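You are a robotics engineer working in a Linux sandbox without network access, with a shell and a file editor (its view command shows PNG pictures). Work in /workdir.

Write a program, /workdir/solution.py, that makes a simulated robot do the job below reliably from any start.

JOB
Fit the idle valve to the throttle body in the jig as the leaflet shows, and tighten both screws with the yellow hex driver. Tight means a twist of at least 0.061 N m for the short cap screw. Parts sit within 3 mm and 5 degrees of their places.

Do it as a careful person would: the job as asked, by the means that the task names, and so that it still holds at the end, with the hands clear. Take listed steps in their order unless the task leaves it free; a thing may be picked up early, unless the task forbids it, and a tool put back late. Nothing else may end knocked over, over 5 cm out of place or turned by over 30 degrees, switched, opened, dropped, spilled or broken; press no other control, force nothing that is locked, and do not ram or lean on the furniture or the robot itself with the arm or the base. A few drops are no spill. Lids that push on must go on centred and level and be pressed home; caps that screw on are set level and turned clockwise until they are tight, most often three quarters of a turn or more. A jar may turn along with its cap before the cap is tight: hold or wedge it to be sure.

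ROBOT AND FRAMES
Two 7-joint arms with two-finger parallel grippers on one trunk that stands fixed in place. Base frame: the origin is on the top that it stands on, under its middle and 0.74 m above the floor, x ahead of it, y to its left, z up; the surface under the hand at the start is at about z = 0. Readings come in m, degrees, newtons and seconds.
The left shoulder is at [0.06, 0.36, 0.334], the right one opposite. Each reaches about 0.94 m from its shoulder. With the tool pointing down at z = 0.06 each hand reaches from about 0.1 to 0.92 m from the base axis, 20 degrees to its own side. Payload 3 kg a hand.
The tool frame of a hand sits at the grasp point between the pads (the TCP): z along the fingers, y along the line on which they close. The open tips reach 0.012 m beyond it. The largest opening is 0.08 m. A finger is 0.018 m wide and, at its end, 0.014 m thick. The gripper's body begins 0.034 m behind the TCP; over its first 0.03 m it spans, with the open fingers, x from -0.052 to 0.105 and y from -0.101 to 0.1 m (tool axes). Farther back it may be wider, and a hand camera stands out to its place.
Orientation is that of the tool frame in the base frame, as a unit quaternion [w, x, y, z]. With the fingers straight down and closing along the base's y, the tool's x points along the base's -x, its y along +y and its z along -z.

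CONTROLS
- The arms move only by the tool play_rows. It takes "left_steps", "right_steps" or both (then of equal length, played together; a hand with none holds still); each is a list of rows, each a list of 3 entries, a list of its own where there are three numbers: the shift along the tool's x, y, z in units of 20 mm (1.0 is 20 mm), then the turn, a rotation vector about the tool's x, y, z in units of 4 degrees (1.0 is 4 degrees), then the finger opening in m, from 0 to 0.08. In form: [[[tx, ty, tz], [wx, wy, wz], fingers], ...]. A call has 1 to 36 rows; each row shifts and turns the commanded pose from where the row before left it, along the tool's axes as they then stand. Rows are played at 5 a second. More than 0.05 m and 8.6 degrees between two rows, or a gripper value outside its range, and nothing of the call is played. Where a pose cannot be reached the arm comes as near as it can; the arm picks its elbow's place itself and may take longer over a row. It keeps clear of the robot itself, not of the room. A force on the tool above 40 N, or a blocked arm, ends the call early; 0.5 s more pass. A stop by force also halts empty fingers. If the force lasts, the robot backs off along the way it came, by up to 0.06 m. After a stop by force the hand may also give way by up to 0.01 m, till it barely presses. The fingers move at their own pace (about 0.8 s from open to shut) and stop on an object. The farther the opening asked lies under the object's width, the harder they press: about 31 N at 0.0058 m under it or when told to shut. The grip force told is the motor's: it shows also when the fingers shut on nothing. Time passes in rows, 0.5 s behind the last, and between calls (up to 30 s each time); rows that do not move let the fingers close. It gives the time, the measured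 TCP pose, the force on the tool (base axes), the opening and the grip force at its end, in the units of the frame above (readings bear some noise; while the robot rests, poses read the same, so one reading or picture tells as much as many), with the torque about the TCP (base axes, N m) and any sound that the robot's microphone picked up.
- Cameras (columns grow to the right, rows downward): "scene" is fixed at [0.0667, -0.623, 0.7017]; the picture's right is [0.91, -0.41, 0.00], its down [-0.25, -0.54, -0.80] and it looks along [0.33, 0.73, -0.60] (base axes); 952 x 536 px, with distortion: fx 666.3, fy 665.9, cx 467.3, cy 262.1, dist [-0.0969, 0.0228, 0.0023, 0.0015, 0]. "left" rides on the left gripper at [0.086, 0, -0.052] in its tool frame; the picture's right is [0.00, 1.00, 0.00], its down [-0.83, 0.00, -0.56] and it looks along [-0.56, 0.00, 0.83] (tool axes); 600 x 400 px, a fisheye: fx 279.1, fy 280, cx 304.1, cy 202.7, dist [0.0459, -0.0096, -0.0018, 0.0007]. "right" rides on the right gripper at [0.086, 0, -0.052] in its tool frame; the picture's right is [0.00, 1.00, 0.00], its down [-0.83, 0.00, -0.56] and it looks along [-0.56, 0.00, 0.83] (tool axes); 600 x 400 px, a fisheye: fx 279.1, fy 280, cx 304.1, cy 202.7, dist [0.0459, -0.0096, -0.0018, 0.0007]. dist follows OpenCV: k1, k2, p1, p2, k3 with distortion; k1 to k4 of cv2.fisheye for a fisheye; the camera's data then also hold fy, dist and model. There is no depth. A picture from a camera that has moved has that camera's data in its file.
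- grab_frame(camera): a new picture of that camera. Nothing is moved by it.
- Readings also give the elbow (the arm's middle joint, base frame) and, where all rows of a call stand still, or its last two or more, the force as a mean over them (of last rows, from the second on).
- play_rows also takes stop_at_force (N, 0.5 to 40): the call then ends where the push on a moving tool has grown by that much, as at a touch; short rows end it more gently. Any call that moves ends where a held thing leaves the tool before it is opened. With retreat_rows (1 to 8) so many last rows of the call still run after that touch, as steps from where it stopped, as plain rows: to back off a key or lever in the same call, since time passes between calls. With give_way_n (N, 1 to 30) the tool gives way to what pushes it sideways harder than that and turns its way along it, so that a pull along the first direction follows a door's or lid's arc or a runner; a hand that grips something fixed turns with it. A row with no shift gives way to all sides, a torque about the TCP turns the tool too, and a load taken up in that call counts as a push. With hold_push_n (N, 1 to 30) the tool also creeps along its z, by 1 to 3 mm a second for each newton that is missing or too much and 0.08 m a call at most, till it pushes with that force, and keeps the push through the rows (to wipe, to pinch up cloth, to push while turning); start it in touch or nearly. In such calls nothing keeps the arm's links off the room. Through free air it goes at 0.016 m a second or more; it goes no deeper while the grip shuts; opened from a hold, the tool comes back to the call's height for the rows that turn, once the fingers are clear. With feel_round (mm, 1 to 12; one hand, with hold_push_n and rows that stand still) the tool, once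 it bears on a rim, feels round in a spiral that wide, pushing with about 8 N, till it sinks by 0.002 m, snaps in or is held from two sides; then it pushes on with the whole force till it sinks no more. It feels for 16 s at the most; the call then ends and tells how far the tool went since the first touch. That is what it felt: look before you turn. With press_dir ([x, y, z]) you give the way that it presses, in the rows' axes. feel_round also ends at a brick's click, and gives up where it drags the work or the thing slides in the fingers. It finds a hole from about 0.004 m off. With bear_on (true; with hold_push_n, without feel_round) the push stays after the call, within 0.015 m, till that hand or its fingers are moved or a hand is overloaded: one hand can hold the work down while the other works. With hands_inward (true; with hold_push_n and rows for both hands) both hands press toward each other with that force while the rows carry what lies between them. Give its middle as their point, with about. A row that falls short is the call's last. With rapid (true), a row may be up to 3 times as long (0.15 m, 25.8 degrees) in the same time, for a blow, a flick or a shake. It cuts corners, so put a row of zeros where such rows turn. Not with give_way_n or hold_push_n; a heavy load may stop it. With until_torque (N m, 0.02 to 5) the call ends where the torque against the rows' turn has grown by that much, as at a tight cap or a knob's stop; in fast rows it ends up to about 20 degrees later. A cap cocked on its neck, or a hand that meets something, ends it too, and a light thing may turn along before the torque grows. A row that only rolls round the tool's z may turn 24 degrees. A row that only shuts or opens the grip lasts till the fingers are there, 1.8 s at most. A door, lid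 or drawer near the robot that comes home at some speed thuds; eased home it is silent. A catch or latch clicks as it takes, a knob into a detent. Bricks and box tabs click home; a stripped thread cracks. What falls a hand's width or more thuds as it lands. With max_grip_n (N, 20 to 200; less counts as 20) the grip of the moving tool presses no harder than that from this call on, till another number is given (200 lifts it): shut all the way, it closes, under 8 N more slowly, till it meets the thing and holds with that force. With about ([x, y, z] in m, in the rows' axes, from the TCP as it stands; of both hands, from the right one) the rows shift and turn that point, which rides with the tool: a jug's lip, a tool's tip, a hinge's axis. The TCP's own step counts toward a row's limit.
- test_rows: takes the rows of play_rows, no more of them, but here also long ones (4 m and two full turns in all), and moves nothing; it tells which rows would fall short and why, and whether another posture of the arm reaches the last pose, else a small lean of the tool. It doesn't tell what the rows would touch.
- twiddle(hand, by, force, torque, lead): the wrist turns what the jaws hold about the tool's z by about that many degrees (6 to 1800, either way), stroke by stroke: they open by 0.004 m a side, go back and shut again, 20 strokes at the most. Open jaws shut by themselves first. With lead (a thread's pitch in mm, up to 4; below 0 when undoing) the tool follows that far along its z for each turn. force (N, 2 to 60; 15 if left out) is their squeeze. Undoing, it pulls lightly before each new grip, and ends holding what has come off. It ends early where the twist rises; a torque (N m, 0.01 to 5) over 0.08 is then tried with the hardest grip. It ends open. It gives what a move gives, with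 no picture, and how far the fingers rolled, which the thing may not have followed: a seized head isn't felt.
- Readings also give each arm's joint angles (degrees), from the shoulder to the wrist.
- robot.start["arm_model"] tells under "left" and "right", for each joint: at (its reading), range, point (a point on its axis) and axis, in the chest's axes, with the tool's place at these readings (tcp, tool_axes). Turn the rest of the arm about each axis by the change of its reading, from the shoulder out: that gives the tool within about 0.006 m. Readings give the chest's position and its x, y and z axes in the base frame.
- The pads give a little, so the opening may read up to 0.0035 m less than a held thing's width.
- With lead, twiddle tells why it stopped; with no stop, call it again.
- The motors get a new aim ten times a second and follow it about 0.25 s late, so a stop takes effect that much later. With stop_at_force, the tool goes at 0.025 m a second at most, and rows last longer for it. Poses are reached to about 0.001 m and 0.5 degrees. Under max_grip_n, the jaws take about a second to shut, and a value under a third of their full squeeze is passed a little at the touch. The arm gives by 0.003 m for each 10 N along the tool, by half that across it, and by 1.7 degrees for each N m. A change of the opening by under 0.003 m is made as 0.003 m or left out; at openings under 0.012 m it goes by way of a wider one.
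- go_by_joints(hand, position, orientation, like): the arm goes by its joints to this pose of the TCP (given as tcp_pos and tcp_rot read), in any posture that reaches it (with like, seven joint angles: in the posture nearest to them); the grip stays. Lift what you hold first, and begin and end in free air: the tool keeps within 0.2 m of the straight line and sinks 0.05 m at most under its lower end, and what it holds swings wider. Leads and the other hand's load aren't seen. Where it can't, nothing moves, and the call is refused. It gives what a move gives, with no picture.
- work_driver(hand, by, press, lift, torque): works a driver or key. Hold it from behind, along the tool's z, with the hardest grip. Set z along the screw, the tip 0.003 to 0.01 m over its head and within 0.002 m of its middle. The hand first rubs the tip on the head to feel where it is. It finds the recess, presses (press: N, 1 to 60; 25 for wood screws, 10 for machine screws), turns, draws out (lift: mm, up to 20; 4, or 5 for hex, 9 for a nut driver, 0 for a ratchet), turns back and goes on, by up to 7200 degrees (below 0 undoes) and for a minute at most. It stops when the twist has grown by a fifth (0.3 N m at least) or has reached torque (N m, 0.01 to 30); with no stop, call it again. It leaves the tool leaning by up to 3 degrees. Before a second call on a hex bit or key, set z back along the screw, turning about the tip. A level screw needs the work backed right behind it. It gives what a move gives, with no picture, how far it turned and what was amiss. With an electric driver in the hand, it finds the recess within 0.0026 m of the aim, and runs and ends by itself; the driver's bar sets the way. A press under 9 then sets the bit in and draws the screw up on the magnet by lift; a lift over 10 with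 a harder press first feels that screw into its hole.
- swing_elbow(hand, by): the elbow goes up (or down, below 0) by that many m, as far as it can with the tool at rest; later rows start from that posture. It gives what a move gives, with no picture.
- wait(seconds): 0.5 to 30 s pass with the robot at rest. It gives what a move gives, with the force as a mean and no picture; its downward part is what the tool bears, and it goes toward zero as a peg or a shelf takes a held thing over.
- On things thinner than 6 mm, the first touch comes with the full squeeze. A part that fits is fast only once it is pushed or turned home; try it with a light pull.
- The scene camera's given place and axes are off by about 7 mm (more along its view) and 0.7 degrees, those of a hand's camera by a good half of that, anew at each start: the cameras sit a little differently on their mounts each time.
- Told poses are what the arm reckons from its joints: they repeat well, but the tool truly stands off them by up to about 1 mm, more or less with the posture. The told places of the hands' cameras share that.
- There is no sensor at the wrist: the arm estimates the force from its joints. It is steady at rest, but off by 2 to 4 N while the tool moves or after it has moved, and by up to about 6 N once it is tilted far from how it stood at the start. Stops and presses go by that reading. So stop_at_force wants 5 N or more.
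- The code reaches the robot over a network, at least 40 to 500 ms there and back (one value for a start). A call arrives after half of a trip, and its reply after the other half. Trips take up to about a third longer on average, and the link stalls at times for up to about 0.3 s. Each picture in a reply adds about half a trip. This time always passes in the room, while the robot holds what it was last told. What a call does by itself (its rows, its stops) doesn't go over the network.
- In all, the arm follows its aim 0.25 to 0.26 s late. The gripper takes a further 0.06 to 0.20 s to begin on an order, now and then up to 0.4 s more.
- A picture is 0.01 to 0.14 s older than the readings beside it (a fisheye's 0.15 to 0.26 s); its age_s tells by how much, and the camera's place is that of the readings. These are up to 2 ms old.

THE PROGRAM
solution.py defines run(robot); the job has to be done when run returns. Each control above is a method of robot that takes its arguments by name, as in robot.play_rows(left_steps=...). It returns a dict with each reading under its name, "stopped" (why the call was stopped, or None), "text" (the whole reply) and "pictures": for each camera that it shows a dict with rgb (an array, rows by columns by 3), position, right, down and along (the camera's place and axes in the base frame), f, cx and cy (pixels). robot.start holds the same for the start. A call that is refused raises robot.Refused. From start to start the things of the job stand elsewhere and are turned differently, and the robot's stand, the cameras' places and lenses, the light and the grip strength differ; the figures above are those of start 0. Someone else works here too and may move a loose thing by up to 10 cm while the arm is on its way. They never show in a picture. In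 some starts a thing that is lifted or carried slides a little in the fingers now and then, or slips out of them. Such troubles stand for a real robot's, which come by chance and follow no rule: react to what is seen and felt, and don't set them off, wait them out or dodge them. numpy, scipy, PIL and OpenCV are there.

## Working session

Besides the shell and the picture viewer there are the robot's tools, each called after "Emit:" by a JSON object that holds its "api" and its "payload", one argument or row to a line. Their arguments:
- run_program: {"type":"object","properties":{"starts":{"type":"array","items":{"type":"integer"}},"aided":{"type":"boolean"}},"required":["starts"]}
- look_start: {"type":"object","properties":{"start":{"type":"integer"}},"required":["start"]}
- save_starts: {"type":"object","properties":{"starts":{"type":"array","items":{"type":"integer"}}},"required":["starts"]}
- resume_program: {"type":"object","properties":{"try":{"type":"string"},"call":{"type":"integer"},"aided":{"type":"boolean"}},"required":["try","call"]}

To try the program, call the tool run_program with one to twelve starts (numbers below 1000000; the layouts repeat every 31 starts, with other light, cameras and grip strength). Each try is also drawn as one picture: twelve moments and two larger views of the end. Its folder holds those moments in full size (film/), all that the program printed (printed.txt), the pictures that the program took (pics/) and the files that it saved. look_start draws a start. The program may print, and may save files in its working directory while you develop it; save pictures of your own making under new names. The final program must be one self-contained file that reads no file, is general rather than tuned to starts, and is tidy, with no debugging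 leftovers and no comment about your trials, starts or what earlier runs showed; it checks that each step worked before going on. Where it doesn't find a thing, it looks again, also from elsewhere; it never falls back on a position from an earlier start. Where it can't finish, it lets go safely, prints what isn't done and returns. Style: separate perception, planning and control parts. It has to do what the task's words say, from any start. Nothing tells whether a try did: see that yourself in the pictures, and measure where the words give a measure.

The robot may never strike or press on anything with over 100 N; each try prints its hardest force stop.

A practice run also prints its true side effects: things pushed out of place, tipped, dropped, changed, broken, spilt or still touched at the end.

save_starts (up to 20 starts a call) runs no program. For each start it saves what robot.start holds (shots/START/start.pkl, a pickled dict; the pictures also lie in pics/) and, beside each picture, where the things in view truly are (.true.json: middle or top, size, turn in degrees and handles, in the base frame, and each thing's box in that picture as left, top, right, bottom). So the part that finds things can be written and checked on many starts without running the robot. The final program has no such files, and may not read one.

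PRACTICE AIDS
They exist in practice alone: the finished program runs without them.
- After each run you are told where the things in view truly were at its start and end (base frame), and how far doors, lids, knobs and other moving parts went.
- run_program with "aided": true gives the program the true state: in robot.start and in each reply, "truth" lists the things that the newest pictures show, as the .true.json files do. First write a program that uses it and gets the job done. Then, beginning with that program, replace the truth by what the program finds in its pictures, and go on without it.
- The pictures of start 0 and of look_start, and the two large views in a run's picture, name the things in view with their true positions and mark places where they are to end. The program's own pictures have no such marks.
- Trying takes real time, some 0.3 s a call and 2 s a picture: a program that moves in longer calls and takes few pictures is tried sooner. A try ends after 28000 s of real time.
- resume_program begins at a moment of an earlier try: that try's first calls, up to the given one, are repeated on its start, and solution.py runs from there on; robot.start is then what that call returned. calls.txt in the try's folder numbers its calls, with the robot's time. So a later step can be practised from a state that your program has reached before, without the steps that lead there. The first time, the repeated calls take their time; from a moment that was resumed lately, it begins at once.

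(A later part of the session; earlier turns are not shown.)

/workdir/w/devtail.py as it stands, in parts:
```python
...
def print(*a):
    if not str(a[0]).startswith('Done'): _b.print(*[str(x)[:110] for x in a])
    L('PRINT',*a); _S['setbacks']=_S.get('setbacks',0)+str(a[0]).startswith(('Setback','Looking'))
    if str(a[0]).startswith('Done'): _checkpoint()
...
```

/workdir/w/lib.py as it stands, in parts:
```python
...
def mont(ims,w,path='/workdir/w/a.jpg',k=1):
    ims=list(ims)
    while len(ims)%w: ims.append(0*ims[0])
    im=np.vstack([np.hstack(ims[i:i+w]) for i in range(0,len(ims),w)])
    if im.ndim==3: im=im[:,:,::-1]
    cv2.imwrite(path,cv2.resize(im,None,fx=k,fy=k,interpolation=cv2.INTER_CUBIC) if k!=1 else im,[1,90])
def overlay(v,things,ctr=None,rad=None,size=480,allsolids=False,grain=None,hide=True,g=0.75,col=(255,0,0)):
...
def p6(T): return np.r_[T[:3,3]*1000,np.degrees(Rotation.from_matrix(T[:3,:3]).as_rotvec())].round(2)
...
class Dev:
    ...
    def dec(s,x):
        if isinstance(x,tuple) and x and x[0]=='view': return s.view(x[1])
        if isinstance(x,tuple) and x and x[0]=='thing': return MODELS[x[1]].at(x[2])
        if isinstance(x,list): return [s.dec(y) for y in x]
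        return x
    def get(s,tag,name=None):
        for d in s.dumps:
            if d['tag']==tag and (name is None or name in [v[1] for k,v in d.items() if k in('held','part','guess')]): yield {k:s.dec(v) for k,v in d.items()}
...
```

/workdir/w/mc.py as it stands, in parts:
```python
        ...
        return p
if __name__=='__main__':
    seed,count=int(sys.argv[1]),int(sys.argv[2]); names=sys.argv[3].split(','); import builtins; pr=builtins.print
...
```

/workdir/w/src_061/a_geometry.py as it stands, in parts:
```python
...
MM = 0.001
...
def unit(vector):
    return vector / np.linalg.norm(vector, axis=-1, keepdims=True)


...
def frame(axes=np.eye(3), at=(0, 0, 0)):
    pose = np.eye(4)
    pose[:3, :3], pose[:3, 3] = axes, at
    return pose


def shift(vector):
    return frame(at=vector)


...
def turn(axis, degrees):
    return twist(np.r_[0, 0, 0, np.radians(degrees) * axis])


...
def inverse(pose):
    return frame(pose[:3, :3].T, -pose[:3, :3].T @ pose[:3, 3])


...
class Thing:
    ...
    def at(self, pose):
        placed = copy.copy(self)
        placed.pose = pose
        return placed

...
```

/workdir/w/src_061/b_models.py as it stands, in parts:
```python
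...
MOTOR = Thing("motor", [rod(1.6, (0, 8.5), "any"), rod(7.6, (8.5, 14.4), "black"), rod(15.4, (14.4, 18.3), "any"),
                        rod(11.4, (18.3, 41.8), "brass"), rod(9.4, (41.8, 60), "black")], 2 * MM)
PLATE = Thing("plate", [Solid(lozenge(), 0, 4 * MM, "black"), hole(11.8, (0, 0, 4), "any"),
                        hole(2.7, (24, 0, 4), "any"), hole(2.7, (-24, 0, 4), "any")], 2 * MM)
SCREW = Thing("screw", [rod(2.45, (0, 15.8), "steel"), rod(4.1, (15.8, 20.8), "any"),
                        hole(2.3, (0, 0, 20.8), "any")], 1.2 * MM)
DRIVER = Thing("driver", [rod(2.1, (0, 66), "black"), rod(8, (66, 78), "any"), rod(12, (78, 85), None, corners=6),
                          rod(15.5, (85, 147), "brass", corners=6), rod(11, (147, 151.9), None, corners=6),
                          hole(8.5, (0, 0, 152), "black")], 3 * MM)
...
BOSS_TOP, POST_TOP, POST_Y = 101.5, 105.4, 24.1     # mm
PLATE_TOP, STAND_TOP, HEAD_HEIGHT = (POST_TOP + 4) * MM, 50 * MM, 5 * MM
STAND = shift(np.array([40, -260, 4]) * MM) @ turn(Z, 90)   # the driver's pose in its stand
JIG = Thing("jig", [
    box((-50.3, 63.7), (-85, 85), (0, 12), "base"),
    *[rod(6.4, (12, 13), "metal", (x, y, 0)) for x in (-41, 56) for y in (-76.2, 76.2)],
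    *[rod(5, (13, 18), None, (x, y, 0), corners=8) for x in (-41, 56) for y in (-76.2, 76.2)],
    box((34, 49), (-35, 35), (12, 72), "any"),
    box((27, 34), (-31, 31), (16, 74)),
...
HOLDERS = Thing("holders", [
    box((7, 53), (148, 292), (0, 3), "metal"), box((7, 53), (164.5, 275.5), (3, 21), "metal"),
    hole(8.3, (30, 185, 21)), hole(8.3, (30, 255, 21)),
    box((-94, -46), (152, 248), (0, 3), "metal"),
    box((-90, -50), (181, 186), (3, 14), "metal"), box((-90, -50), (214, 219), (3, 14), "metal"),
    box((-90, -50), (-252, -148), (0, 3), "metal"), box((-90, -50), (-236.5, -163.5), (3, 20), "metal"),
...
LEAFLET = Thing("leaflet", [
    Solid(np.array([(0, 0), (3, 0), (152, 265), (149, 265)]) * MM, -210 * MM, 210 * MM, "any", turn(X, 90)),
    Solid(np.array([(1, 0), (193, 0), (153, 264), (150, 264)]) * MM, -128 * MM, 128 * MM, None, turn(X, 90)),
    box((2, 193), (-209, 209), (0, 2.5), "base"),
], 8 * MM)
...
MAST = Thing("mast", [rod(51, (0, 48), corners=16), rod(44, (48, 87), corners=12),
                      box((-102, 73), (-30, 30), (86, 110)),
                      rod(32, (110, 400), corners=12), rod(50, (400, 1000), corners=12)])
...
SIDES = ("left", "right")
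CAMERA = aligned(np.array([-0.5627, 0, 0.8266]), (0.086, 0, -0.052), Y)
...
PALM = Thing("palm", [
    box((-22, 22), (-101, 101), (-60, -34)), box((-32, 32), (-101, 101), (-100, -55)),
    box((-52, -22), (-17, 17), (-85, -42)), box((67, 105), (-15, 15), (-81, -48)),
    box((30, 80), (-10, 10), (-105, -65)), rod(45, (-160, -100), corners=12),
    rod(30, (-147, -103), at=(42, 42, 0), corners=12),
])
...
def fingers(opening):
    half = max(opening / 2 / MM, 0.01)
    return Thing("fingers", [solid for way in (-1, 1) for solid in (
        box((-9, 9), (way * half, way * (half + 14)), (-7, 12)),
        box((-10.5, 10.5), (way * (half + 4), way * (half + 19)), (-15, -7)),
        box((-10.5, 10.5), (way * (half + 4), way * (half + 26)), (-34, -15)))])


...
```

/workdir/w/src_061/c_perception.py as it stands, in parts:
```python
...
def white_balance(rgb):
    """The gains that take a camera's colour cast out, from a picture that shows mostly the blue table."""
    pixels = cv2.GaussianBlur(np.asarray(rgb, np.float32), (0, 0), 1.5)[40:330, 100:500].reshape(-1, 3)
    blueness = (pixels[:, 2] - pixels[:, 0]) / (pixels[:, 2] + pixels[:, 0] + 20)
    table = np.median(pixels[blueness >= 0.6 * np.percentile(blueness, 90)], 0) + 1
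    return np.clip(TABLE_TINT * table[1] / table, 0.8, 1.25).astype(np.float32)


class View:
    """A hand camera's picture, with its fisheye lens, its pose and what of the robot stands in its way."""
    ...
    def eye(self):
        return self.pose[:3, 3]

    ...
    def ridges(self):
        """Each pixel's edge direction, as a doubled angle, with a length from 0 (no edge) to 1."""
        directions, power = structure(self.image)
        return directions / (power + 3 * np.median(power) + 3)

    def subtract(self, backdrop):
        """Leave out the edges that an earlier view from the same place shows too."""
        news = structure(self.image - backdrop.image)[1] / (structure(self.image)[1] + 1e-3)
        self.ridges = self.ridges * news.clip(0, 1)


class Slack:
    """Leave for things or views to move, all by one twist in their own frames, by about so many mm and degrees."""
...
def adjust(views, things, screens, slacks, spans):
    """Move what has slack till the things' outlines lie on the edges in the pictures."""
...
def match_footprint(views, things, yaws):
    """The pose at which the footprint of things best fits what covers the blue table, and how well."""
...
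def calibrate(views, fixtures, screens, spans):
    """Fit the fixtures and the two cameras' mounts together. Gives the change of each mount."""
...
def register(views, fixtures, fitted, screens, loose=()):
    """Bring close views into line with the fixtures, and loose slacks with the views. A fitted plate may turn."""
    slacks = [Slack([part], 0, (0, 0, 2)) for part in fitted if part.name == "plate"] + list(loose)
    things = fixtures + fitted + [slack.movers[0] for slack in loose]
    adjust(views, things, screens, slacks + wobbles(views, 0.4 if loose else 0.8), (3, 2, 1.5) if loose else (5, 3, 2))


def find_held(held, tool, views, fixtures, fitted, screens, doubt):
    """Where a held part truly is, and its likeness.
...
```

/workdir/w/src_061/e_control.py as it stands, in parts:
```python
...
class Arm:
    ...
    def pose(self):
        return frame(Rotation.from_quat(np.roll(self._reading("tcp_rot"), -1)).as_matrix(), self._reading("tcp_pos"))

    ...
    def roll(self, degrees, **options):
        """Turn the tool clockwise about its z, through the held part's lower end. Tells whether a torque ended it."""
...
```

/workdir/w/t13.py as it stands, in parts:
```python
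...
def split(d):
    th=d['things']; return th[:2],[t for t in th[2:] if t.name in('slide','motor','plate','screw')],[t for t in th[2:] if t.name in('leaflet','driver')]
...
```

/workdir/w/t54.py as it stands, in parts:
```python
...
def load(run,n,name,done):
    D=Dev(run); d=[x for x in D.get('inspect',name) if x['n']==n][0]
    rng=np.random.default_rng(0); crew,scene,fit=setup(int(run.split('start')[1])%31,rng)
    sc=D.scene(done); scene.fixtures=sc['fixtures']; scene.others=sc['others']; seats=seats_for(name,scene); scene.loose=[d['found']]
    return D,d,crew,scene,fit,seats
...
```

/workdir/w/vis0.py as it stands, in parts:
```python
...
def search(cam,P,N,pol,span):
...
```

```bash
cd /workdir; cp w/final_061.py solution.py; cat w/lib.py; cat w/devtail.py; cat w/t58.py; ls runs/*/dev.pkl | wc -l
```

```text
import pickle,glob,os,sys,time,json
_parts=[f for f in ('a_geometry','b_models','c_perception','d_planning','e_control','f_job') if os.path.exists(f'/workdir/src/{f}.py')]
for _f in _parts: exec(compile(open(f'/workdir/src/{_f}.py').read(),f'/workdir/src/{_f}.py','exec'))
np.set_printoptions(precision=3,suppress=True,linewidth=200)
def data(run): return pickle.load(open(glob.glob(f'/workdir/runs/{run}/data.pkl')[0],'rb'))
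def bright(im,g=0.8): return np.clip(255*(im/215.)**g,0,255).astype(np.uint8)
def mont(ims,w,path='/workdir/w/a.jpg',k=1):
    ims=list(ims)
    while len(ims)%w: ims.append(0*ims[0])
    im=np.vstack([np.hstack(ims[i:i+w]) for i in range(0,len(ims),w)])
    if im.ndim==3: im=im[:,:,::-1]
    cv2.imwrite(path,cv2.resize(im,None,fx=k,fy=k,interpolation=cv2.INTER_CUBIC) if k!=1 else im,[1,90])
def overlay(v,things,ctr=None,rad=None,size=480,allsolids=False,grain=None,hide=True,g=0.75,col=(255,0,0)):
    img=v.image
    if ctr is None:
        k=1.5; u=np.array([300,200.]); r=np.array([300,200.]); sz=(900,600)
    else:
        u=v.project(ctr); r=np.ones(2)*rad/np.linalg.norm(v.eye-ctr)*279; k=size/2/r[0]; sz=(size,size)
    M=np.array([[-1/k,0,u[0]+r[0]],[0,-1/k,u[1]+r[1]]]); im=cv2.warpAffine(img,M,sz,flags=cv2.INTER_CUBIC|cv2.WARP_INVERSE_MAP)
    im=np.ascontiguousarray(bright(im.clip(0),g))
    for t in things:
        t2=Thing('x',[copy.copy(s) for s in t.solids],grain or t.grain).at(t.pose)
        if allsolids:
            for s in t2.solids: s.colour='any'
        P,_=t2.outline(v.eye); P=apply(t.pose,P)
        for o in things:
            if o is not t and hide: P=P[~o.hides(P,v.eye)]
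        for q in ((u+r-v.project(P))*k):
            if np.abs(q).max()<5000: cv2.circle(im,(int(round(q[0])),int(round(q[1]))),1,col,-1)
    return im
def tru(d,name): return [t for t in d['truth'] if name in t['name']]
def true_leaflet(d):
    t=tru(d,'leaflet')[0]; return LEAFLET.at(shift(np.array(t['centre'])*[1,1,0])@turn(Z,t['yaw']+90)@shift([-0.0965,0,0]))
def runs(pat='02[4-9]'): return sorted(os.path.basename(os.path.dirname(f)) for f in glob.glob(f'/workdir/runs/{pat}*/data.pkl'))
def mkviews(d,mounts=None):
    P=Planner(d['start']); out=[]; g={}
    for p in d['pics']:
        o='left' if p['side']=='right' else 'right'
        scr=[fingers(round(p['gap'],3)).at(p['tool']),MAST]+[c.pedestal for c in P.chains.values()]+P.bulk(Hand(o,p['other'],0.08))
        g.setdefault(p['side'],white_balance(p['rgb'])); v=View(p,p['side'],mounts[p['side']] if mounts else np.eye(4),g[p['side']],scr); v.tag=p['tag']; out.append(v)
    return out
def p6(T): return np.r_[T[:3,3]*1000,np.degrees(Rotation.from_matrix(T[:3,:3]).as_rotvec())].round(2)
def calibrated(r):
    d=data(r); c=pickle.load(open(f'/workdir/runs/{r}/cal.pkl','rb')); return d,mkviews(d,c['M']),[JIG.at(c['bench']),HOLDERS.at(c['bench']),LEAFLET.at(c['leaf'])]
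from PIL import Image
LOW_AIR=UNSEEN
MODELS={t.name:t for t in (SLIDE,MOTOR,PLATE,SCREW,DRIVER,JIG,HOLDERS,LEAFLET)}
class Dev:
    def __init__(s,run):
        s.run=run; s.d=pickle.load(open(f'/workdir/runs/{run}/dev.pkl','rb')); s.P=Planner(s.d['start']); s.by={v['n']:v for v in s.d['views']}; s.dumps=s.d['dumps']
        s.trunk=[MAST]+[c.pedestal for c in s.P.chains.values()]
    def view(s,n):
        p=dict(s.by[n]); fs=sorted((f for f in glob.glob(f'/workdir/runs/{s.run}/pics/*.png') if not os.path.basename(f).startswith('000')),key=lambda f:int(os.path.basename(f).split('_')[0]))
        f=[fs[-len(s.by):][list(s.by).index(n)]]; assert p['side'] in f[0]
        p['rgb']=np.array(Image.open(f[0]).convert('RGB')); o='left' if p['side']=='right' else 'right'
        s.g=getattr(s,'g',{})
        if 'gains' not in p and p['side'] not in s.g:
            s.g[p['side']]=white_balance(Image.open([f for f in fs if p['side'] in f][0]).convert('RGB'))
        v=View(p,p['side'],p['mount'],p['gains'] if 'gains' in p else s.g[p['side']],[fingers(round(p['gap'],3)).at(p['tool']),*s.trunk,*s.P.bulk(Hand(o,p['other'],p['ogap']))]); v.n=n; v.tool=p['tool']; return v
    def dec(s,x):
        if isinstance(x,tuple) and x and x[0]=='view': return s.view(x[1])
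        if isinstance(x,tuple) and x and x[0]=='thing': return MODELS[x[1]].at(x[2])
        if isinstance(x,list): return [s.dec(y) for y in x]
        return x
    def get(s,tag,name=None):
        for d in s.dumps:
            if d['tag']==tag and (name is None or name in [v[1] for k,v in d.items() if k in('held','part','guess')]): yield {k:s.dec(v) for k,v in d.items()}
    def scene(s,done):
        c=[c for c in s.d['checkpoints'] if c['done']==done][0]
        return {k:[MODELS[n].at(np.array(p)) for n,p in v] for k,v in c['scene'].items()}


# ---- development logging (not part of the final program) ----
import time as _time, pickle as _pickle, builtins as _b, traceback as _tb
_LOG=open('log.txt','w'); _S=dict(n=0,pic=0,link=None,job=None,views=[])
def L(*a):
    t=_S['link'].readings['t'] if _S['link'] else 0
    _LOG.write('[c%d t%.0f r%.0f] '%(_S['n'],t,_time.time()-_T0)+' '.join(str(x) for x in a)+'\n'); _LOG.flush()
_T0=_time.time()
def print(*a):
    if not str(a[0]).startswith('Done'): _b.print(*[str(x)[:110] for x in a])
    L('PRINT',*a); _S['setbacks']=_S.get('setbacks',0)+str(a[0]).startswith(('Setback','Looking'))
    if str(a[0]).startswith('Done'): _checkpoint()
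def _checkpoint():
    j=_S['job']; _S['done']=_S.get('done',0)+1
    _S.setdefault('checkpoints',[]).append(dict(n=_S['n'],done=_S['done'],mounts={k:v.tolist() for k,v in j.scout.mounts.items()},scene={k:[(t.name,t.pose.tolist()) for t in getattr(j.scene,k)] for k in ('fixtures','others','loose','fitted')}))
np.set_printoptions(precision=2,suppress=True,linewidth=220)
def _p6(T): return np.r_[T[:3,3]*1000,np.degrees(Rotation.from_matrix(T[:3,:3]).as_rotvec())].round(2)
def _rel(T):
    f=_S['job'].scene.fixtures; T=inverse(f[0].pose)@T if f else T
    return '%s ax%s x%.0f'%((T[:3,3]*1000).round(2),np.degrees(T[:3,2]).round(1),np.degrees(np.arctan2(T[1,0],T[0,0])))
def _wrap(owner,name,after):
    old=owner[name] if isinstance(owner,dict) else getattr(owner,name)
    def new(*a,**k):
        t0=_time.time(); r=old(*a,**k)
        try: after(r,_time.time()-t0,*a,**k)
        except Exception: L('LOGERR',_tb.format_exc()[-400:])
        return r
    if isinstance(owner,dict): owner[name]=new
    else: setattr(owner,name,new)
def _call(r,dt,self,control,**k):
    _S['n']+=1; _S['link']=self
    if r and 'asked' not in r: L('STOP',control,r[:300])
    _S['late']=_time.time()-_T0>_S.get('cap',3200) or _S.get('setbacks',0)>_S.get('most',18)
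_wrap(Link,'call',_call)
_oldcall=Link.call
def _capped(self,*a,**k):
    if _S.get('late'): raise SystemError('dev cap')
    return _oldcall(self,*a,**k)
Link.call=_capped
def _sinit(self,*a): Exception.__init__(self,*a); L('  raised',str(a[0])[:200])
Setback.__init__=_sinit
_oldhop=Arm.hop
def _hop(self,pose,posture):
    try: _oldhop(self,pose,posture)
    except Refusal: L('REFUSED',self.side,np.degrees(self.hand.posture).round(1).tolist(),np.degrees(posture).round(1).tolist(),'other',np.degrees(_S['job'].crew.other(self.side).hand.posture).round().tolist(),(self.pose[:3,3]*1000).round(),(pose[:3,3]*1000).round()); raise
Arm.hop=_hop
def _pic(r,dt,self,camera): _S['n']+=1; _S['pic']+=1; _S['last']=r
_wrap(Link,'picture',_pic)
def _snap(v,dt,self,arm):
    v.n=_S['n']; p=dict(_S['last']); p.pop('rgb')
    _S['views'].append(dict(p,n=v.n,side=arm.side,tool=arm.pose,gap=arm.gap,mount=self.mounts[arm.side],gains=self.gains[arm.side],other=self.crew.other(arm.side).hand.posture,ogap=self.crew.other(arm.side).gap))
_wrap(Scout,'snap',_snap)
def _tile(v,things,ctr,rad,size=300):
    u=v.project(ctr); r=rad/np.linalg.norm(v.eye-ctr)*279; k=size/2/r
    im=cv2.warpAffine(v.image,np.array([[-1/k,0,u[0]+r],[0,-1/k,u[1]+r]]),(size,size),flags=cv2.INTER_CUBIC|cv2.WARP_INVERSE_MAP)
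    im=np.ascontiguousarray(np.clip(255*(im.clip(0)/215.)**.75,0,255).astype(np.uint8))
    for j,t in enumerate(things):
        for q in (u+r-v.outline(t,[o for o in things if o is not t])[1])*k:
            if np.abs(q).max()<5000: cv2.circle(im,(int(round(q[0])),int(round(q[1]))),1,(255,0,0) if j==0 else (0,255,0),-1)
    cv2.putText(im,'%d%s'%(getattr(v,'n',0),v.side[0]),(3,14),0,.5,(255,255,0)); return im
def _save(tag,views,things,ctr,rad):
    cv2.imwrite('d%04d_%s.jpg'%(_S['n'],tag),np.hstack([_tile(v,things,ctr,rad) for v in views[:3]])[:,:,::-1],[1,88])
def _dump(tag,**k):
    def enc(x):
        if isinstance(x,View): return ('view',x.n,x.pose)
        if isinstance(x,Thing): return ('thing',x.name,x.pose)
        if isinstance(x,(list,tuple)): return [enc(y) for y in x]
        return x
    _S.setdefault('dumps',[]).append(dict({a:enc(b) for a,b in k.items()},tag=tag,n=_S['n']))
def _held(r,dt,held,tool,views,fixtures,fitted,screens,doubt):
    L('held',held.name,'like %.2f'%r[1],'views',len(views),'at',_rel(r[0].pose),'change',_p6(inverse(held.pose)@r[0].pose),'%.1fs'%dt)
    _save('held_'+held.name,views,[r[0]]+fixtures+fitted,apply(r[0].pose,.006*Z),.04 if held.name!='screw' else .025); _dump('held',backdrop=_S['job'].scout.backdrop,held=held,found=r[0],tool=tool,views=views,things=fixtures+fitted+screens)
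_wrap(globals(),'find_held',_held)
def _seated(r,dt,part,rise,views,fixtures,fitted,screens):
    L('seated',part.name,'like %.2f'%r[1],'at',_rel(r[0].pose),'%.1fs'%dt)
    _save('seat_'+part.name,views,[r[0]]+fixtures+fitted,r[0].middle,.04 if part.name!='driver' else .09); _dump('seated',part=part,found=r[0],views=views,things=fixtures+fitted+screens)
_wrap(globals(),'find_seated',_seated)
def _bore(r,dt,slide,views):
    ring=apply(slide.pose,np.column_stack([circle(5.8,corners=24),np.full(24,.0238)]))
    L('in bore',r,[round(float(sample(v.tones['brass'],v.project(ring)).mean()),2) for v in views],'hole %.2f'%hole_seen(slide,views,[])); _save('bore',views,[slide],slide.middle+.012*Z,.03)
_wrap(globals(),'slide_in_bore',_bore)
def _exam(r,dt,model,spot,views,fixtures,screens,askew=False):
    if r[1] is None: return
    L('   examine',model.name,'askew'*askew,'%.2f'%r[0],((r[1].middle-fixtures[0].pose[:3,3])*1000).round(),'tilt %.0f'%angle(r[1].pose[:3,2],Z),len(views)); _S['ev']=views; _S['es']=screens
_wrap(globals(),'examine',_exam)
def _insp(r,dt,self,model,guess):
    if 'ev' not in _S: return
    L('inspect',model.name,r and _rel(r.pose),'%.0fs'%dt); _save('insp_'+model.name,_S['ev'],[r or guess],(r or guess).middle,.025+.5*model.bounds[1][2]*(model is not SCREW)); _dump('inspect',guess=guess,found=r,views=_S['ev'],things=_S['es'])
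_wrap(Scout,'_inspect',_insp)
_wrap(Scout,'last_look',lambda r,dt,self,arm,part:L('last look',r*1000,'like %.2f'%_S.get('like',0)))
_wrap(globals(),'likeness',lambda r,dt,*a,**k:_S.update(like=float(np.max(r))))
_wrap(globals(),'agreement',lambda r,dt,*a:L('agreement %.2f'%r))
_wrap(globals(),'match_footprint',lambda r,dt,*a:L('footprint %.2f'%r[0],_p6(r[1])))
_wrap(globals(),'hole_seen',lambda r,dt,*a:L('   hole %.2f'%r))
_wrap(Scout,'find_fixtures',lambda r,dt,self:L('bench',_p6(self.scene.bench),'mounts',[_p6(m) for m in self.mounts.values()],'leaflet',_p6(self.scene.others[0].pose),'%.0fs'%dt))
_wrap(Scout,'_take_stock',lambda r,dt,self,views:(L('stock',[(t.name,(t.middle*1000).round().tolist()) for t in self.scene.loose],'%.0fs'%dt),_dump('stock',views=views,things=self.scene.solid)))
def _plan(r,dt,self,part,*a):
    L('plan',part.name,r and (r.pick.side,'cost %.1f'%r.cost,'open %.0f'%(r.opening*1000),'grip',_p6(r.grip)[:3],'lean %.0f'%np.degrees(np.arctan2(-r.grip[0,2],-r.grip[2,2])),'tilt %.0f'%angle(r.pick.poses[1][:3,2],-Z),'pickcost %.1f'%r.pick.cost),'%.0fs'%dt)
_wrap(Fitter,'plan',_plan); _wrap(Fitter,'_plan_to_free',_plan)
_wrap(Fitter,'choose_seat',lambda r,dt,*a:L('seat',_rel(r[0].pose),'cost %.1f'%r[1].cost,'%.0fs'%dt))
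_wrap(Crew,'travel',lambda r,dt,self,c:L('   travel',c.side,(c.poses[0][:3,3]*1000).round(),'cost %.1f'%c.cost,np.degrees(self.arms[c.side].hand.posture).round(),'off %.0f'%np.abs(np.degrees(self.arms[c.side].hand.posture-c.posture)).max(),'%.1fs'%dt))
def _where(a): return ('held '+_rel(a.held.pose) if a.load else 'tcp '+_rel(a.pose))+' err'+str((a.pose[:3,3]-a.aim[:3,3])*1000)+' F'+str(a._reading('contact_force'))+' gap %.1f'%(a.gap*1000)
_wrap(Arm,'feel',lambda r,dt,self,*a,**k:L('  feel left %.1f'%(r*1000),'STOPPED' if self.link.readings['stopped'] else '',_where(self)))
_wrap(Arm,'grip',lambda r,dt,self,o:L('  grip %.1f -> %.1f'%(o*1000,self.gap*1000),self._reading('grip_force')))
_wrap(Arm,'roll',lambda r,dt,self,d,**k:L('  roll %.0f'%d,r,_where(self),'tw %.2f'%self.twisting,'J7 %.0f'%self._reading('joint angles')[6]))
_wrap(Arm,'move',lambda r,dt,self,*p,**k:L('  move',_where(self)) if self.load else None)
_wrap(Tightener,'_enter',lambda r,dt,self:L('entered yaw %.0f'%self.yaw,'nudge',self.nudge*1000,'top %.1f'%(self.head[2]*1000),'depth %.1f'%(self.depth*1000),'%.0fs'%dt))
_wrap(Tightener,'_line_up',lambda r,dt,self:L('lined up bias',self.bias*1000,'load',_p6(self.arm.load.pose)[:3],'screw',_rel(self.screw.pose)))
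_wrap(Tightener,'_feel_head',lambda r,dt,self:L('felt head %.1f'%(self.head[2]*1000)))
_wrap(Tightener,'_proves_tight',lambda r,dt,self:L('proof',r,'head %.1f'%(self.head[2]*1000)))
def run(robot):
    job=_S['job']=Job(robot)
    try: _S.get('main',Job.run)(job)
    except SystemError: _b.print('DEV CAP')
    finally:
        L('END',_tb.format_exc()[-1500:]); _b.print('steps',_S.get('done'),'calls',_S['n'],'pics',_S['pic'],'t %.0f real %.0f'%(job.crew.link.readings['t'],_time.time()-_T0))
        _pickle.dump(dict(views=_S['views'],dumps=_S.get('dumps',[]),checkpoints=_S.get('checkpoints'),start={k:v for k,v in robot.start.items() if k!='pictures'}),open('dev.pkl','wb'))
# re-run find_seated / find_held on logged dumps
from lib import *
tag,name=sys.argv[1:3]
for run in sorted(os.path.basename(os.path.dirname(f)) for p in sys.argv[3:] for f in glob.glob(f'/workdir/runs/{p}/dev.pkl')):
    D=Dev(run); B=D.scene(1)['fixtures'][0].pose
    for d in D.get(tag,name):
        th=d['things']; fx=th[:2]; ft=[t for t in th[2:] if t.name in('slide','motor','plate','screw')]; ot=[t for t in th[2:] if t.name in ('leaflet','driver')]; t0=time.time()
        if tag=='seated':
            p,s=find_seated(d['part'],{'plate':(-.001,.0417),'driver':(-.001,.046),'screw':(-.006,.012)}[name],d['views'],fx,ft,ot)
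        else:
            if d['backdrop']: d['views'][1].subtract(d['backdrop'])
            p,s=find_held(d['held'],d['tool'],d['views'],fx,ft,ot,1.2)
        r=inverse(B)@p.pose; o=inverse(B)@d['found'].pose
        print(run[4:],d['n'],'%.2f'%s,(r[:3,3]*1000).round(1),'x%.0f'%np.degrees(np.arctan2(r[1,0],r[0,0])),'moved %.1f'%(apart(r,o)*1000),'%.1fs'%(time.time()-t0))
48
```

```bash
cd /workdir/w; cat > fin.py <<'EOF'
# offline views of a final-build run
from lib import *
class Fin:
    def __init__(s,run):
        s.run=run; s.f={int(os.path.basename(f).split('_')[0]):f for f in glob.glob(f'/workdir/runs/{run}/pics/*.png') if 'scene' not in f and not os.path.basename(f).startswith('000')}
        s.ns=sorted(s.f); s.g={}; s.mounts={k:np.eye(4) for k in SIDES}
        c=f'/workdir/runs/{run}/cal2.pkl'
        for n in s.ns[:6]: s.view(n)
        if os.path.exists(c): s.mounts,bench,leaf=pickle.load(open(c,'rb'))
        else:
            vs=[s.view(n) for n in s.ns[:6]]
            bench=match_footprint(vs,[JIG,HOLDERS],[0])[1]; leaf=LEAFLET.at(match_footprint(vs,[LEAFLET],range(-44,45,2))[1])
            fx=[JIG.at(bench),HOLDERS.at(bench)]
            for k,ch in calibrate(vs,fx,[leaf],(10,8,6,4,3)).items(): s.mounts[k]=s.mounts[k]@ch
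            vs+=[s.view(n) for n in s.ns[6:14]]
            for k,ch in calibrate(vs,fx,[leaf,DRIVER.at(fx[0].pose@STAND)],(16,14,12,10,8,6,5,4,3)).items(): s.mounts[k]=s.mounts[k]@ch
            adjust(vs,[leaf],fx,[Slack([leaf],(20,20,0),(0,0,4))],(8,5,3,2))
            bench,leaf=fx[0].pose,leaf.pose; pickle.dump((s.mounts,bench,leaf),open(c,'wb'))
        s.bench=bench; s.fx=[JIG.at(bench),HOLDERS.at(bench)]; s.others=[LEAFLET.at(leaf),DRIVER.at(bench@STAND)]
    def view(s,n,gap=0.08,screens=()):
        p=json.load(open(s.f[n][:-3]+'json')); p['rgb']=np.array(Image.open(s.f[n]).convert('RGB')); side='left' if 'left' in s.f[n] else 'right'
        s.g.setdefault(side,white_balance(p['rgb'])); tool=s.tool(n)
        v=View(p,side,s.mounts[side],s.g[side],[fingers(gap).at(tool),MAST,*screens]); v.n=n; v.tool=tool; return v
    def tool(s,n):
        p=json.load(open(s.f[n][:-3]+'json'))
        return frame(Rotation.from_matrix(np.column_stack([p[k] for k in('right','down','along')])).as_matrix(),p['position'])@inverse(CAMERA)
EOF
cat > t62.py <<'EOF'
from fin import *
F=Fin('061_start80'); print(p6(F.bench))
tool=frame(Rotation.from_quat(np.roll([-0.122,0.841,-0.485,-0.208],-1)).as_matrix(),F.tool(303)[:3,3]); print(p6(tool),p6(F.tool(303)))
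def case80():
    a=F.view(303,0.007); hand=[PALM.at(tool),fingers(0.007).at(tool)]
    b=F.view(304,screens=hand); b.subtract(F.view(301))
    ft=[MOTOR.at(F.bench@shift((BOSS_TOP-14.2)*MM*Z)),PLATE.at(F.bench@shift(POST_TOP*MM*Z)@turn(Z,90))]
    held=SCREW.at(F.bench@shift(np.array([0,-POST_Y*MM,PLATE_TOP+HOVER])))
    return held,tool,[a,b],F.fx,ft,F.others
if __name__=='__main__':
    held,tool,vs,fx,ft,ot=case80()
    r,s=find_held(held,tool,vs,fx,ft,ot,1.2); print(s,p6(inverse(F.bench)@r.pose),'grip',p6(inverse(tool)@held.pose))
    mont([overlay(v,[t]+fx+ft,t.middle,0.025,500) for t in (held,r) for v in vs]+[overlay(v,[],held.middle,0.025,500) for v in vs],2)
EOF
python3 t62.py
```

```text
[360.38  25.7    0.29  -0.     0.     0.09]
[ 366.87   -7.89  141.96 -140.6    81.08   34.77] [ 366.87   -7.89  141.96 -131.15   75.57   50.29]
0.3875877100324671 [  0.96 -24.22 120.78  -0.02  -0.03   0.01] grip [ -0.63   0.91  23.26 140.53 -81.18 -34.76]
```

View /workdir/w/a.jpg

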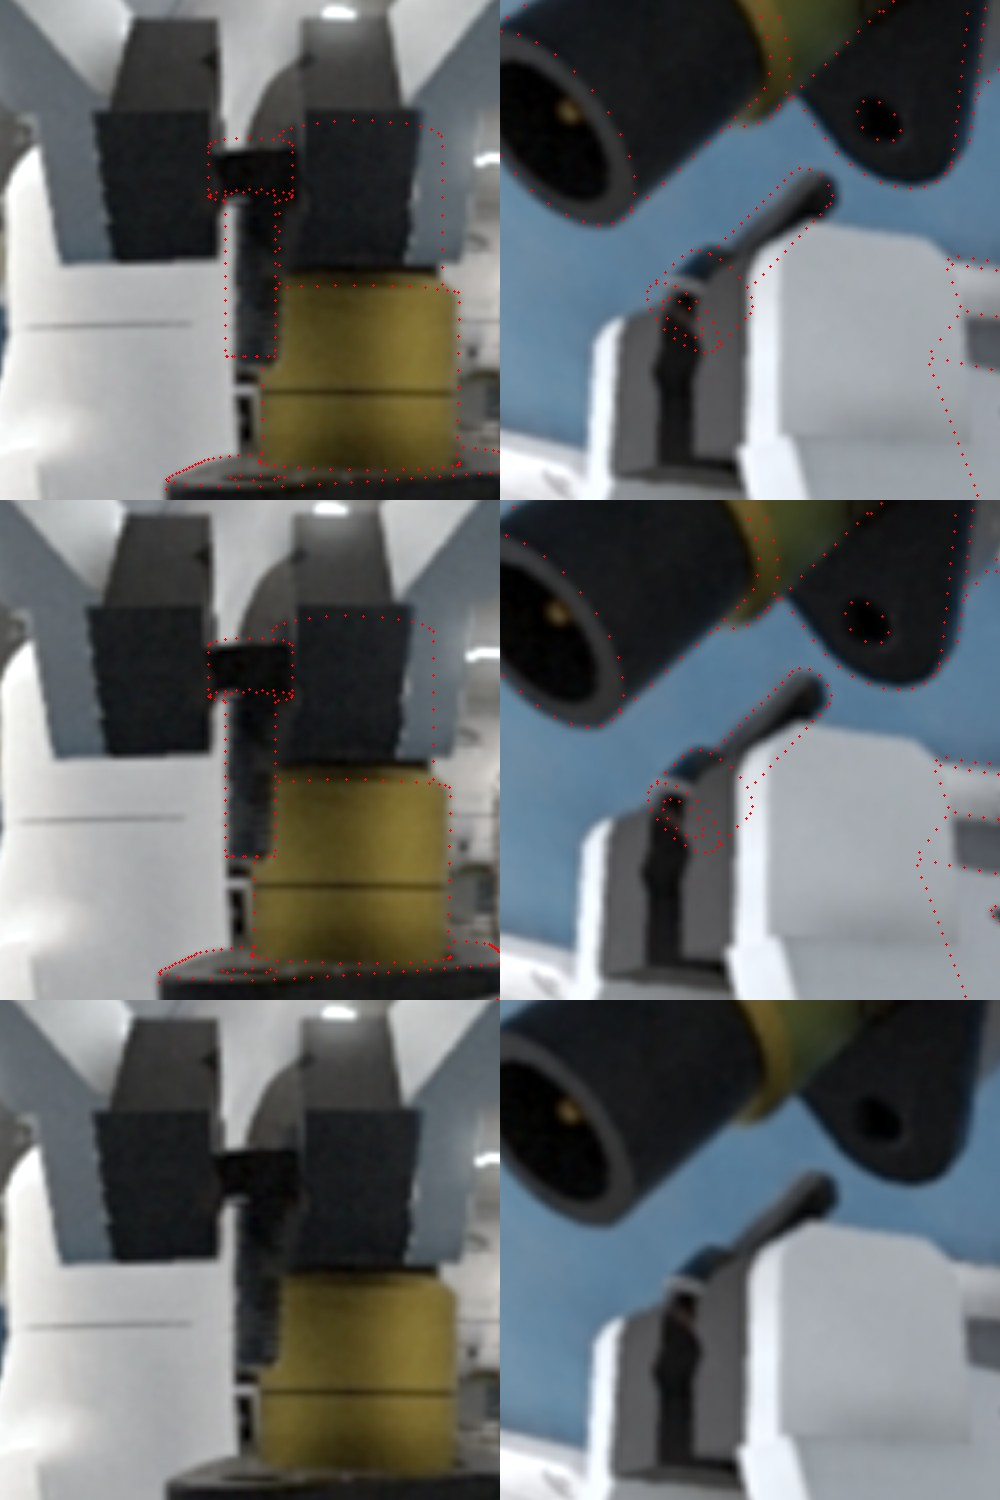

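```bash
cd /workdir/w; sed -i 's/^tool=frame.*/tool=F.tool(303)/' t62.py; python3 t62.py; cat > t63.py <<'EOF'
from t62 import *
rng=np.random.default_rng(0)
for k in range(8):
    held,tool,vs,fx,ft,ot=case80()
    held.pose=shift(rng.normal(0,0.6*MM,3))@held.pose
    r,s=find_held(held,tool,vs,fx,ft,ot,1.2); print('%.2f'%s,p6(inverse(F.bench)@held.pose)[:3],p6(inverse(F.bench)@r.pose))
EOF
python3 t63.py
```

```text
[360.38  25.7    0.29  -0.     0.     0.09]
0.4350144646980783 [  0.92 -24.2  120.79   0.01   0.05   0.01] grip [  5.02   0.79  22.73 131.07 -75.66 -50.26]
[360.38  25.7    0.29  -0.     0.     0.09]
0.54 [  0.08 -24.18 121.78] [  0.89 -23.95 120.65   9.09   5.94   0.04]
0.44 [  0.06 -24.42 121.62] [  0.71 -24.43 120.75   0.06  -0.18  -0.  ]
0.43 [  0.78 -23.53 120.98] [  0.99 -24.13 120.43  -0.2    0.48   0.02]
0.43 [ -0.76 -24.47 121.42] [  0.98 -24.17 120.68  -0.14   0.28   0.03]
0.44 [ -1.4  -24.23 120.65] [  0.95 -24.19 120.42  -0.17   0.32  -0.01]
0.44 [ -0.44 -24.43 121.21] [  1.01 -24.17 120.53  -0.24   0.32   0.02]
0.43 [  0.25 -23.47 121.32] [  0.98 -24.14 120.65  -0.14   0.36   0.02]
0.43 [  0.82 -24.5  121.61] [  1.03 -24.18 120.33  -0.23   0.4    0.03]
```

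```bash
cd /workdir; grep -h "held screw" runs/0[3-9]*/log.txt | wc -l; for f in runs/0[3-9]*/log.txt; do grep "held " $f | grep "like" | awk -v r=$(basename $(dirname $f)) '{print r,$0}'; done | python3 -c "
import sys,re,numpy as np,collections
cnt=collections.Counter()
for l in sys.stdin:
    m=re.search(r'held (\w+) like ([\d.]+) views (\d).*change \[(.*?)\]',l)
    if not m: continue
    ch=np.array(m[4].split(),float); cnt[m[1]]+=1
    if np.linalg.norm(ch[3:5])>3 or np.linalg.norm(ch[:3])>3: print(l.split()[0],l.split()[1],m[1],m[2],m[3],ch.round(1))
print(cnt)"
```

```text
66
033_start39 [c231 screw 0.45 2 [ 1.7 -0.5  0.1 -0.2 -3.  -0. ]
035_start36 [c199 motor 0.45 2 [ 7.4 -0.3 -1.1  0.2 -6.6  0.2]
035_start39 [c569 screw 0.42 2 [ 0.4  0.   2.1 -0.1 -3.7 -0. ]
036_start76 [c359 screw 0.39 2 [ 0.6 -0.6  1.4  0.1 -3.8  0. ]
043_start34 [c213 screw 0.49 2 [ 0.8  1.4  0.4 -0.   3.9  0. ]
044_start55 [c330 screw 0.61 2 [ 0.7 -0.2  0.1 -0.3 -8.5 -0. ]
045_start51 [c231 screw 0.33 2 [-0.9 -1.2 -0.   0.1  4.4 -0. ]
045_start56 [c205 motor 0.53 2 [ 5.5 -0.6  0.7 -0.2 -3.8 -0.1]
047_start41 [c534 driver 0.57 2 [ 2.6  1.9 -0.7 -0.2 -0.2  0. ]
047_start41 [c723 driver 0.59 2 [ 2.5  1.8  0.6 -0.2 -0.2 -0.1]
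047_start41 [c786 driver 0.58 2 [ 2.6  1.9  0.  -0.1 -0.4  0. ]
047_start41 [c1297 driver 0.25 2 [ 7.7 -1.5  5.3 -0.  -5.4 -0.1]
047_start41 [c1308 driver 0.29 2 [ 5.1  0.6 -1.6  0.1 -0.4 -0.4]
047_start43 [c133 slide 0.55 2 [ 0.5 -1.3 -0.5 -0.   8.5  0.1]
047_start78 [c252 screw 0.44 2 [-3.8 -1.   5.5  0.  10.4 -0. ]
047_start78 [c263 screw 0.53 2 [ 2.9  0.  -1.2 -0.1 -7.3  0. ]
055_start43 [c747 driver 0.28 2 [-7.4 -0.3  1.2 -0.2  4.8 -0.6]
055_start43 [c832 driver 0.58 2 [  0.8   0.  -12.9  -0.1  -0.2  -0.2]
Counter({'driver': 187, 'screw': 66, 'slide': 34, 'motor': 31, 'plate': 30})
```

```bash
cd /workdir/w; cat > t64.py <<'EOF'
from lib import *
cases=[('033_start39',231),('035_start39',569),('036_start76',359),('043_start34',213),('044_start55',330),('045_start51',231),('047_start78',252),('047_start78',263)]
ims=[]
for run,n in cases:
    D=Dev(run)
    for d in D.dumps:
        if d['tag']=='held' and d['n']==n:
            d={k:D.dec(v) for k,v in d.items()}; th=d['things']; fx=th[:2]; ft=[t for t in th[2:] if t.name in('slide','motor','plate','screw')]
            register(d['views'],fx,ft,[d['held']]); v=d['views'][1]
            ims+=[overlay(v,[t],d['held'].middle,0.018,300) for t in (d['held'],d['found'])]+[overlay(v,[],d['held'].middle,0.018,300)]
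            s=unit(v.eye-d['held'].middle); print(run,n,'sight.y %.2f sight.z %.2f dist %.0f'%(s@d['tool'][:3,1],s[2],1000*np.linalg.norm(v.eye-d['held'].middle)))
mont(ims,6)
EOF
python3 t64.py
```

```text
033_start39 231 sight.y -0.93 sight.z 0.33 dist 130
035_start39 569 sight.y 0.91 sight.z 0.31 dist 141
036_start76 359 sight.y -0.92 sight.z 0.38 dist 133
043_start34 213 sight.y -0.94 sight.z 0.33 dist 173
044_start55 330 sight.y -0.93 sight.z 0.33 dist 133
045_start51 231 sight.y -0.98 sight.z 0.16 dist 141
047_start78 252 sight.y -0.93 sight.z 0.33 dist 136
047_start78 263 sight.y -0.92 sight.z 0.33 dist 135
```

View /workdir/w/a.jpg

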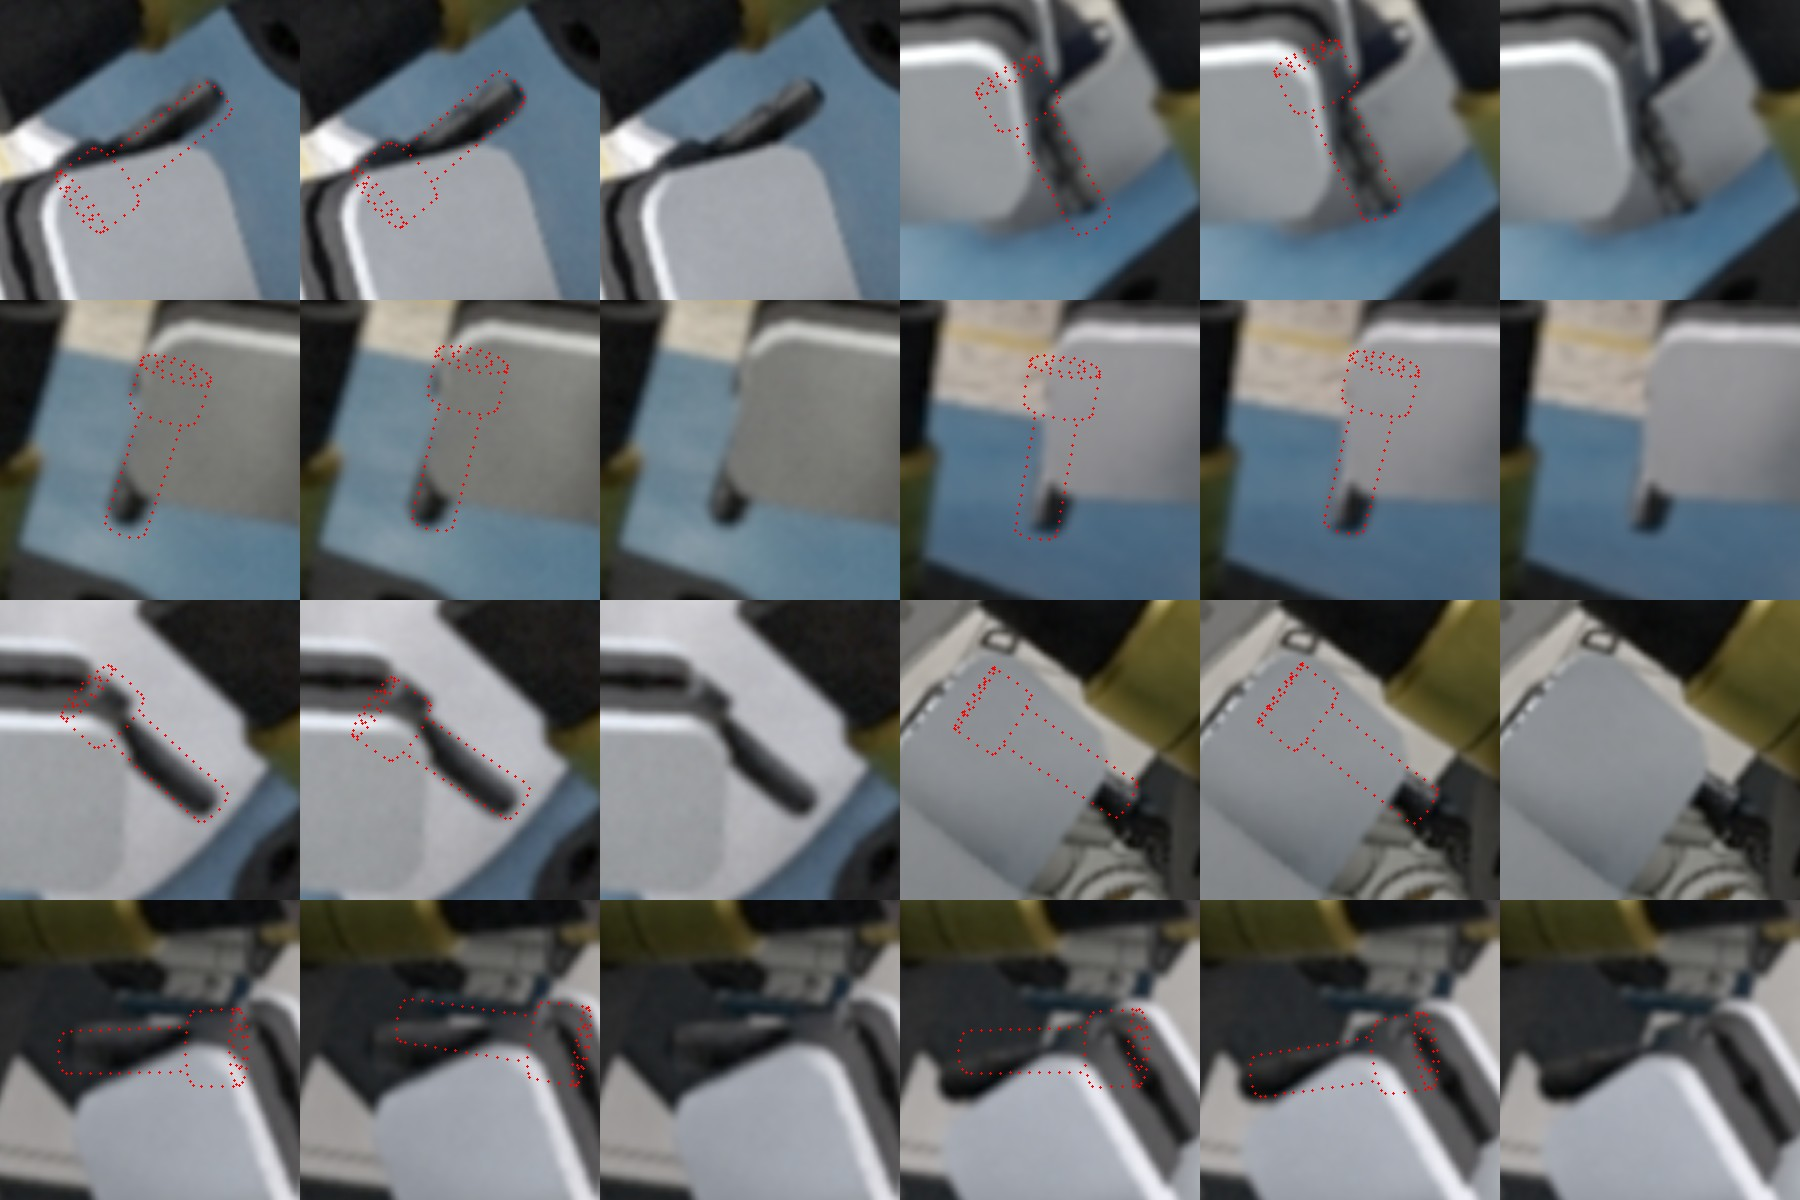

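```bash
cd /workdir/w; grep -n "def apart" -A4 ../src/a_geometry.py; cat > t65.py <<'EOF'
# cache of all logged screw gauges
from lib import *
from t62 import case80
out=[]
for f in sorted(glob.glob('/workdir/runs/0[3-9]*/dev.pkl')):
    run=f.split('/')[-2]
    try:
        D=Dev(run)
        for d in D.get('held','screw'):
            if not d.get('backdrop') or (run,d['n'])==('047_start78',263): continue
            th=d['things']; d['views'][1].subtract(d['backdrop'])
            out.append((run[4:]+':%d'%d['n'],d['held'],d['tool'],d['views'],th[:2],[t for t in th[2:] if t.name in('slide','motor','plate','screw')],[t for t in th[2:] if t.name in ('leaflet','driver')]))
    except Exception as e: print(run,repr(e)[:80])
h=case80(); h[0].pose=shift(np.array([.08,-.08,.38])*MM)@h[0].pose; out.append(('80',*h))
enc=lambda t:(t.name,t.pose)
def ev(v): return dict(pose=v.pose,focal=v.focal,centre=v.centre,bend=v.bend,image=v.image.astype(np.float16),ridges=v.ridges.astype(np.float16),side=v.side,screens=v.screens)
pickle.dump([(n,enc(h),tool,[ev(v) for v in vs],[enc(t) for t in fx],[enc(t) for t in ft],[enc(t) for t in ot]) for n,h,tool,vs,fx,ft,ot in out],open('gauges.pkl','wb')); print(len(out))
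EOF
python3 t65.py
```

```text
89:def apart(one, other):
90-    """The distance between the origins of two poses."""
91-    return np.linalg.norm(one[:3, 3] - other[:3, 3])
92-
93-
[360.38  25.7    0.29  -0.     0.     0.09]
63
```

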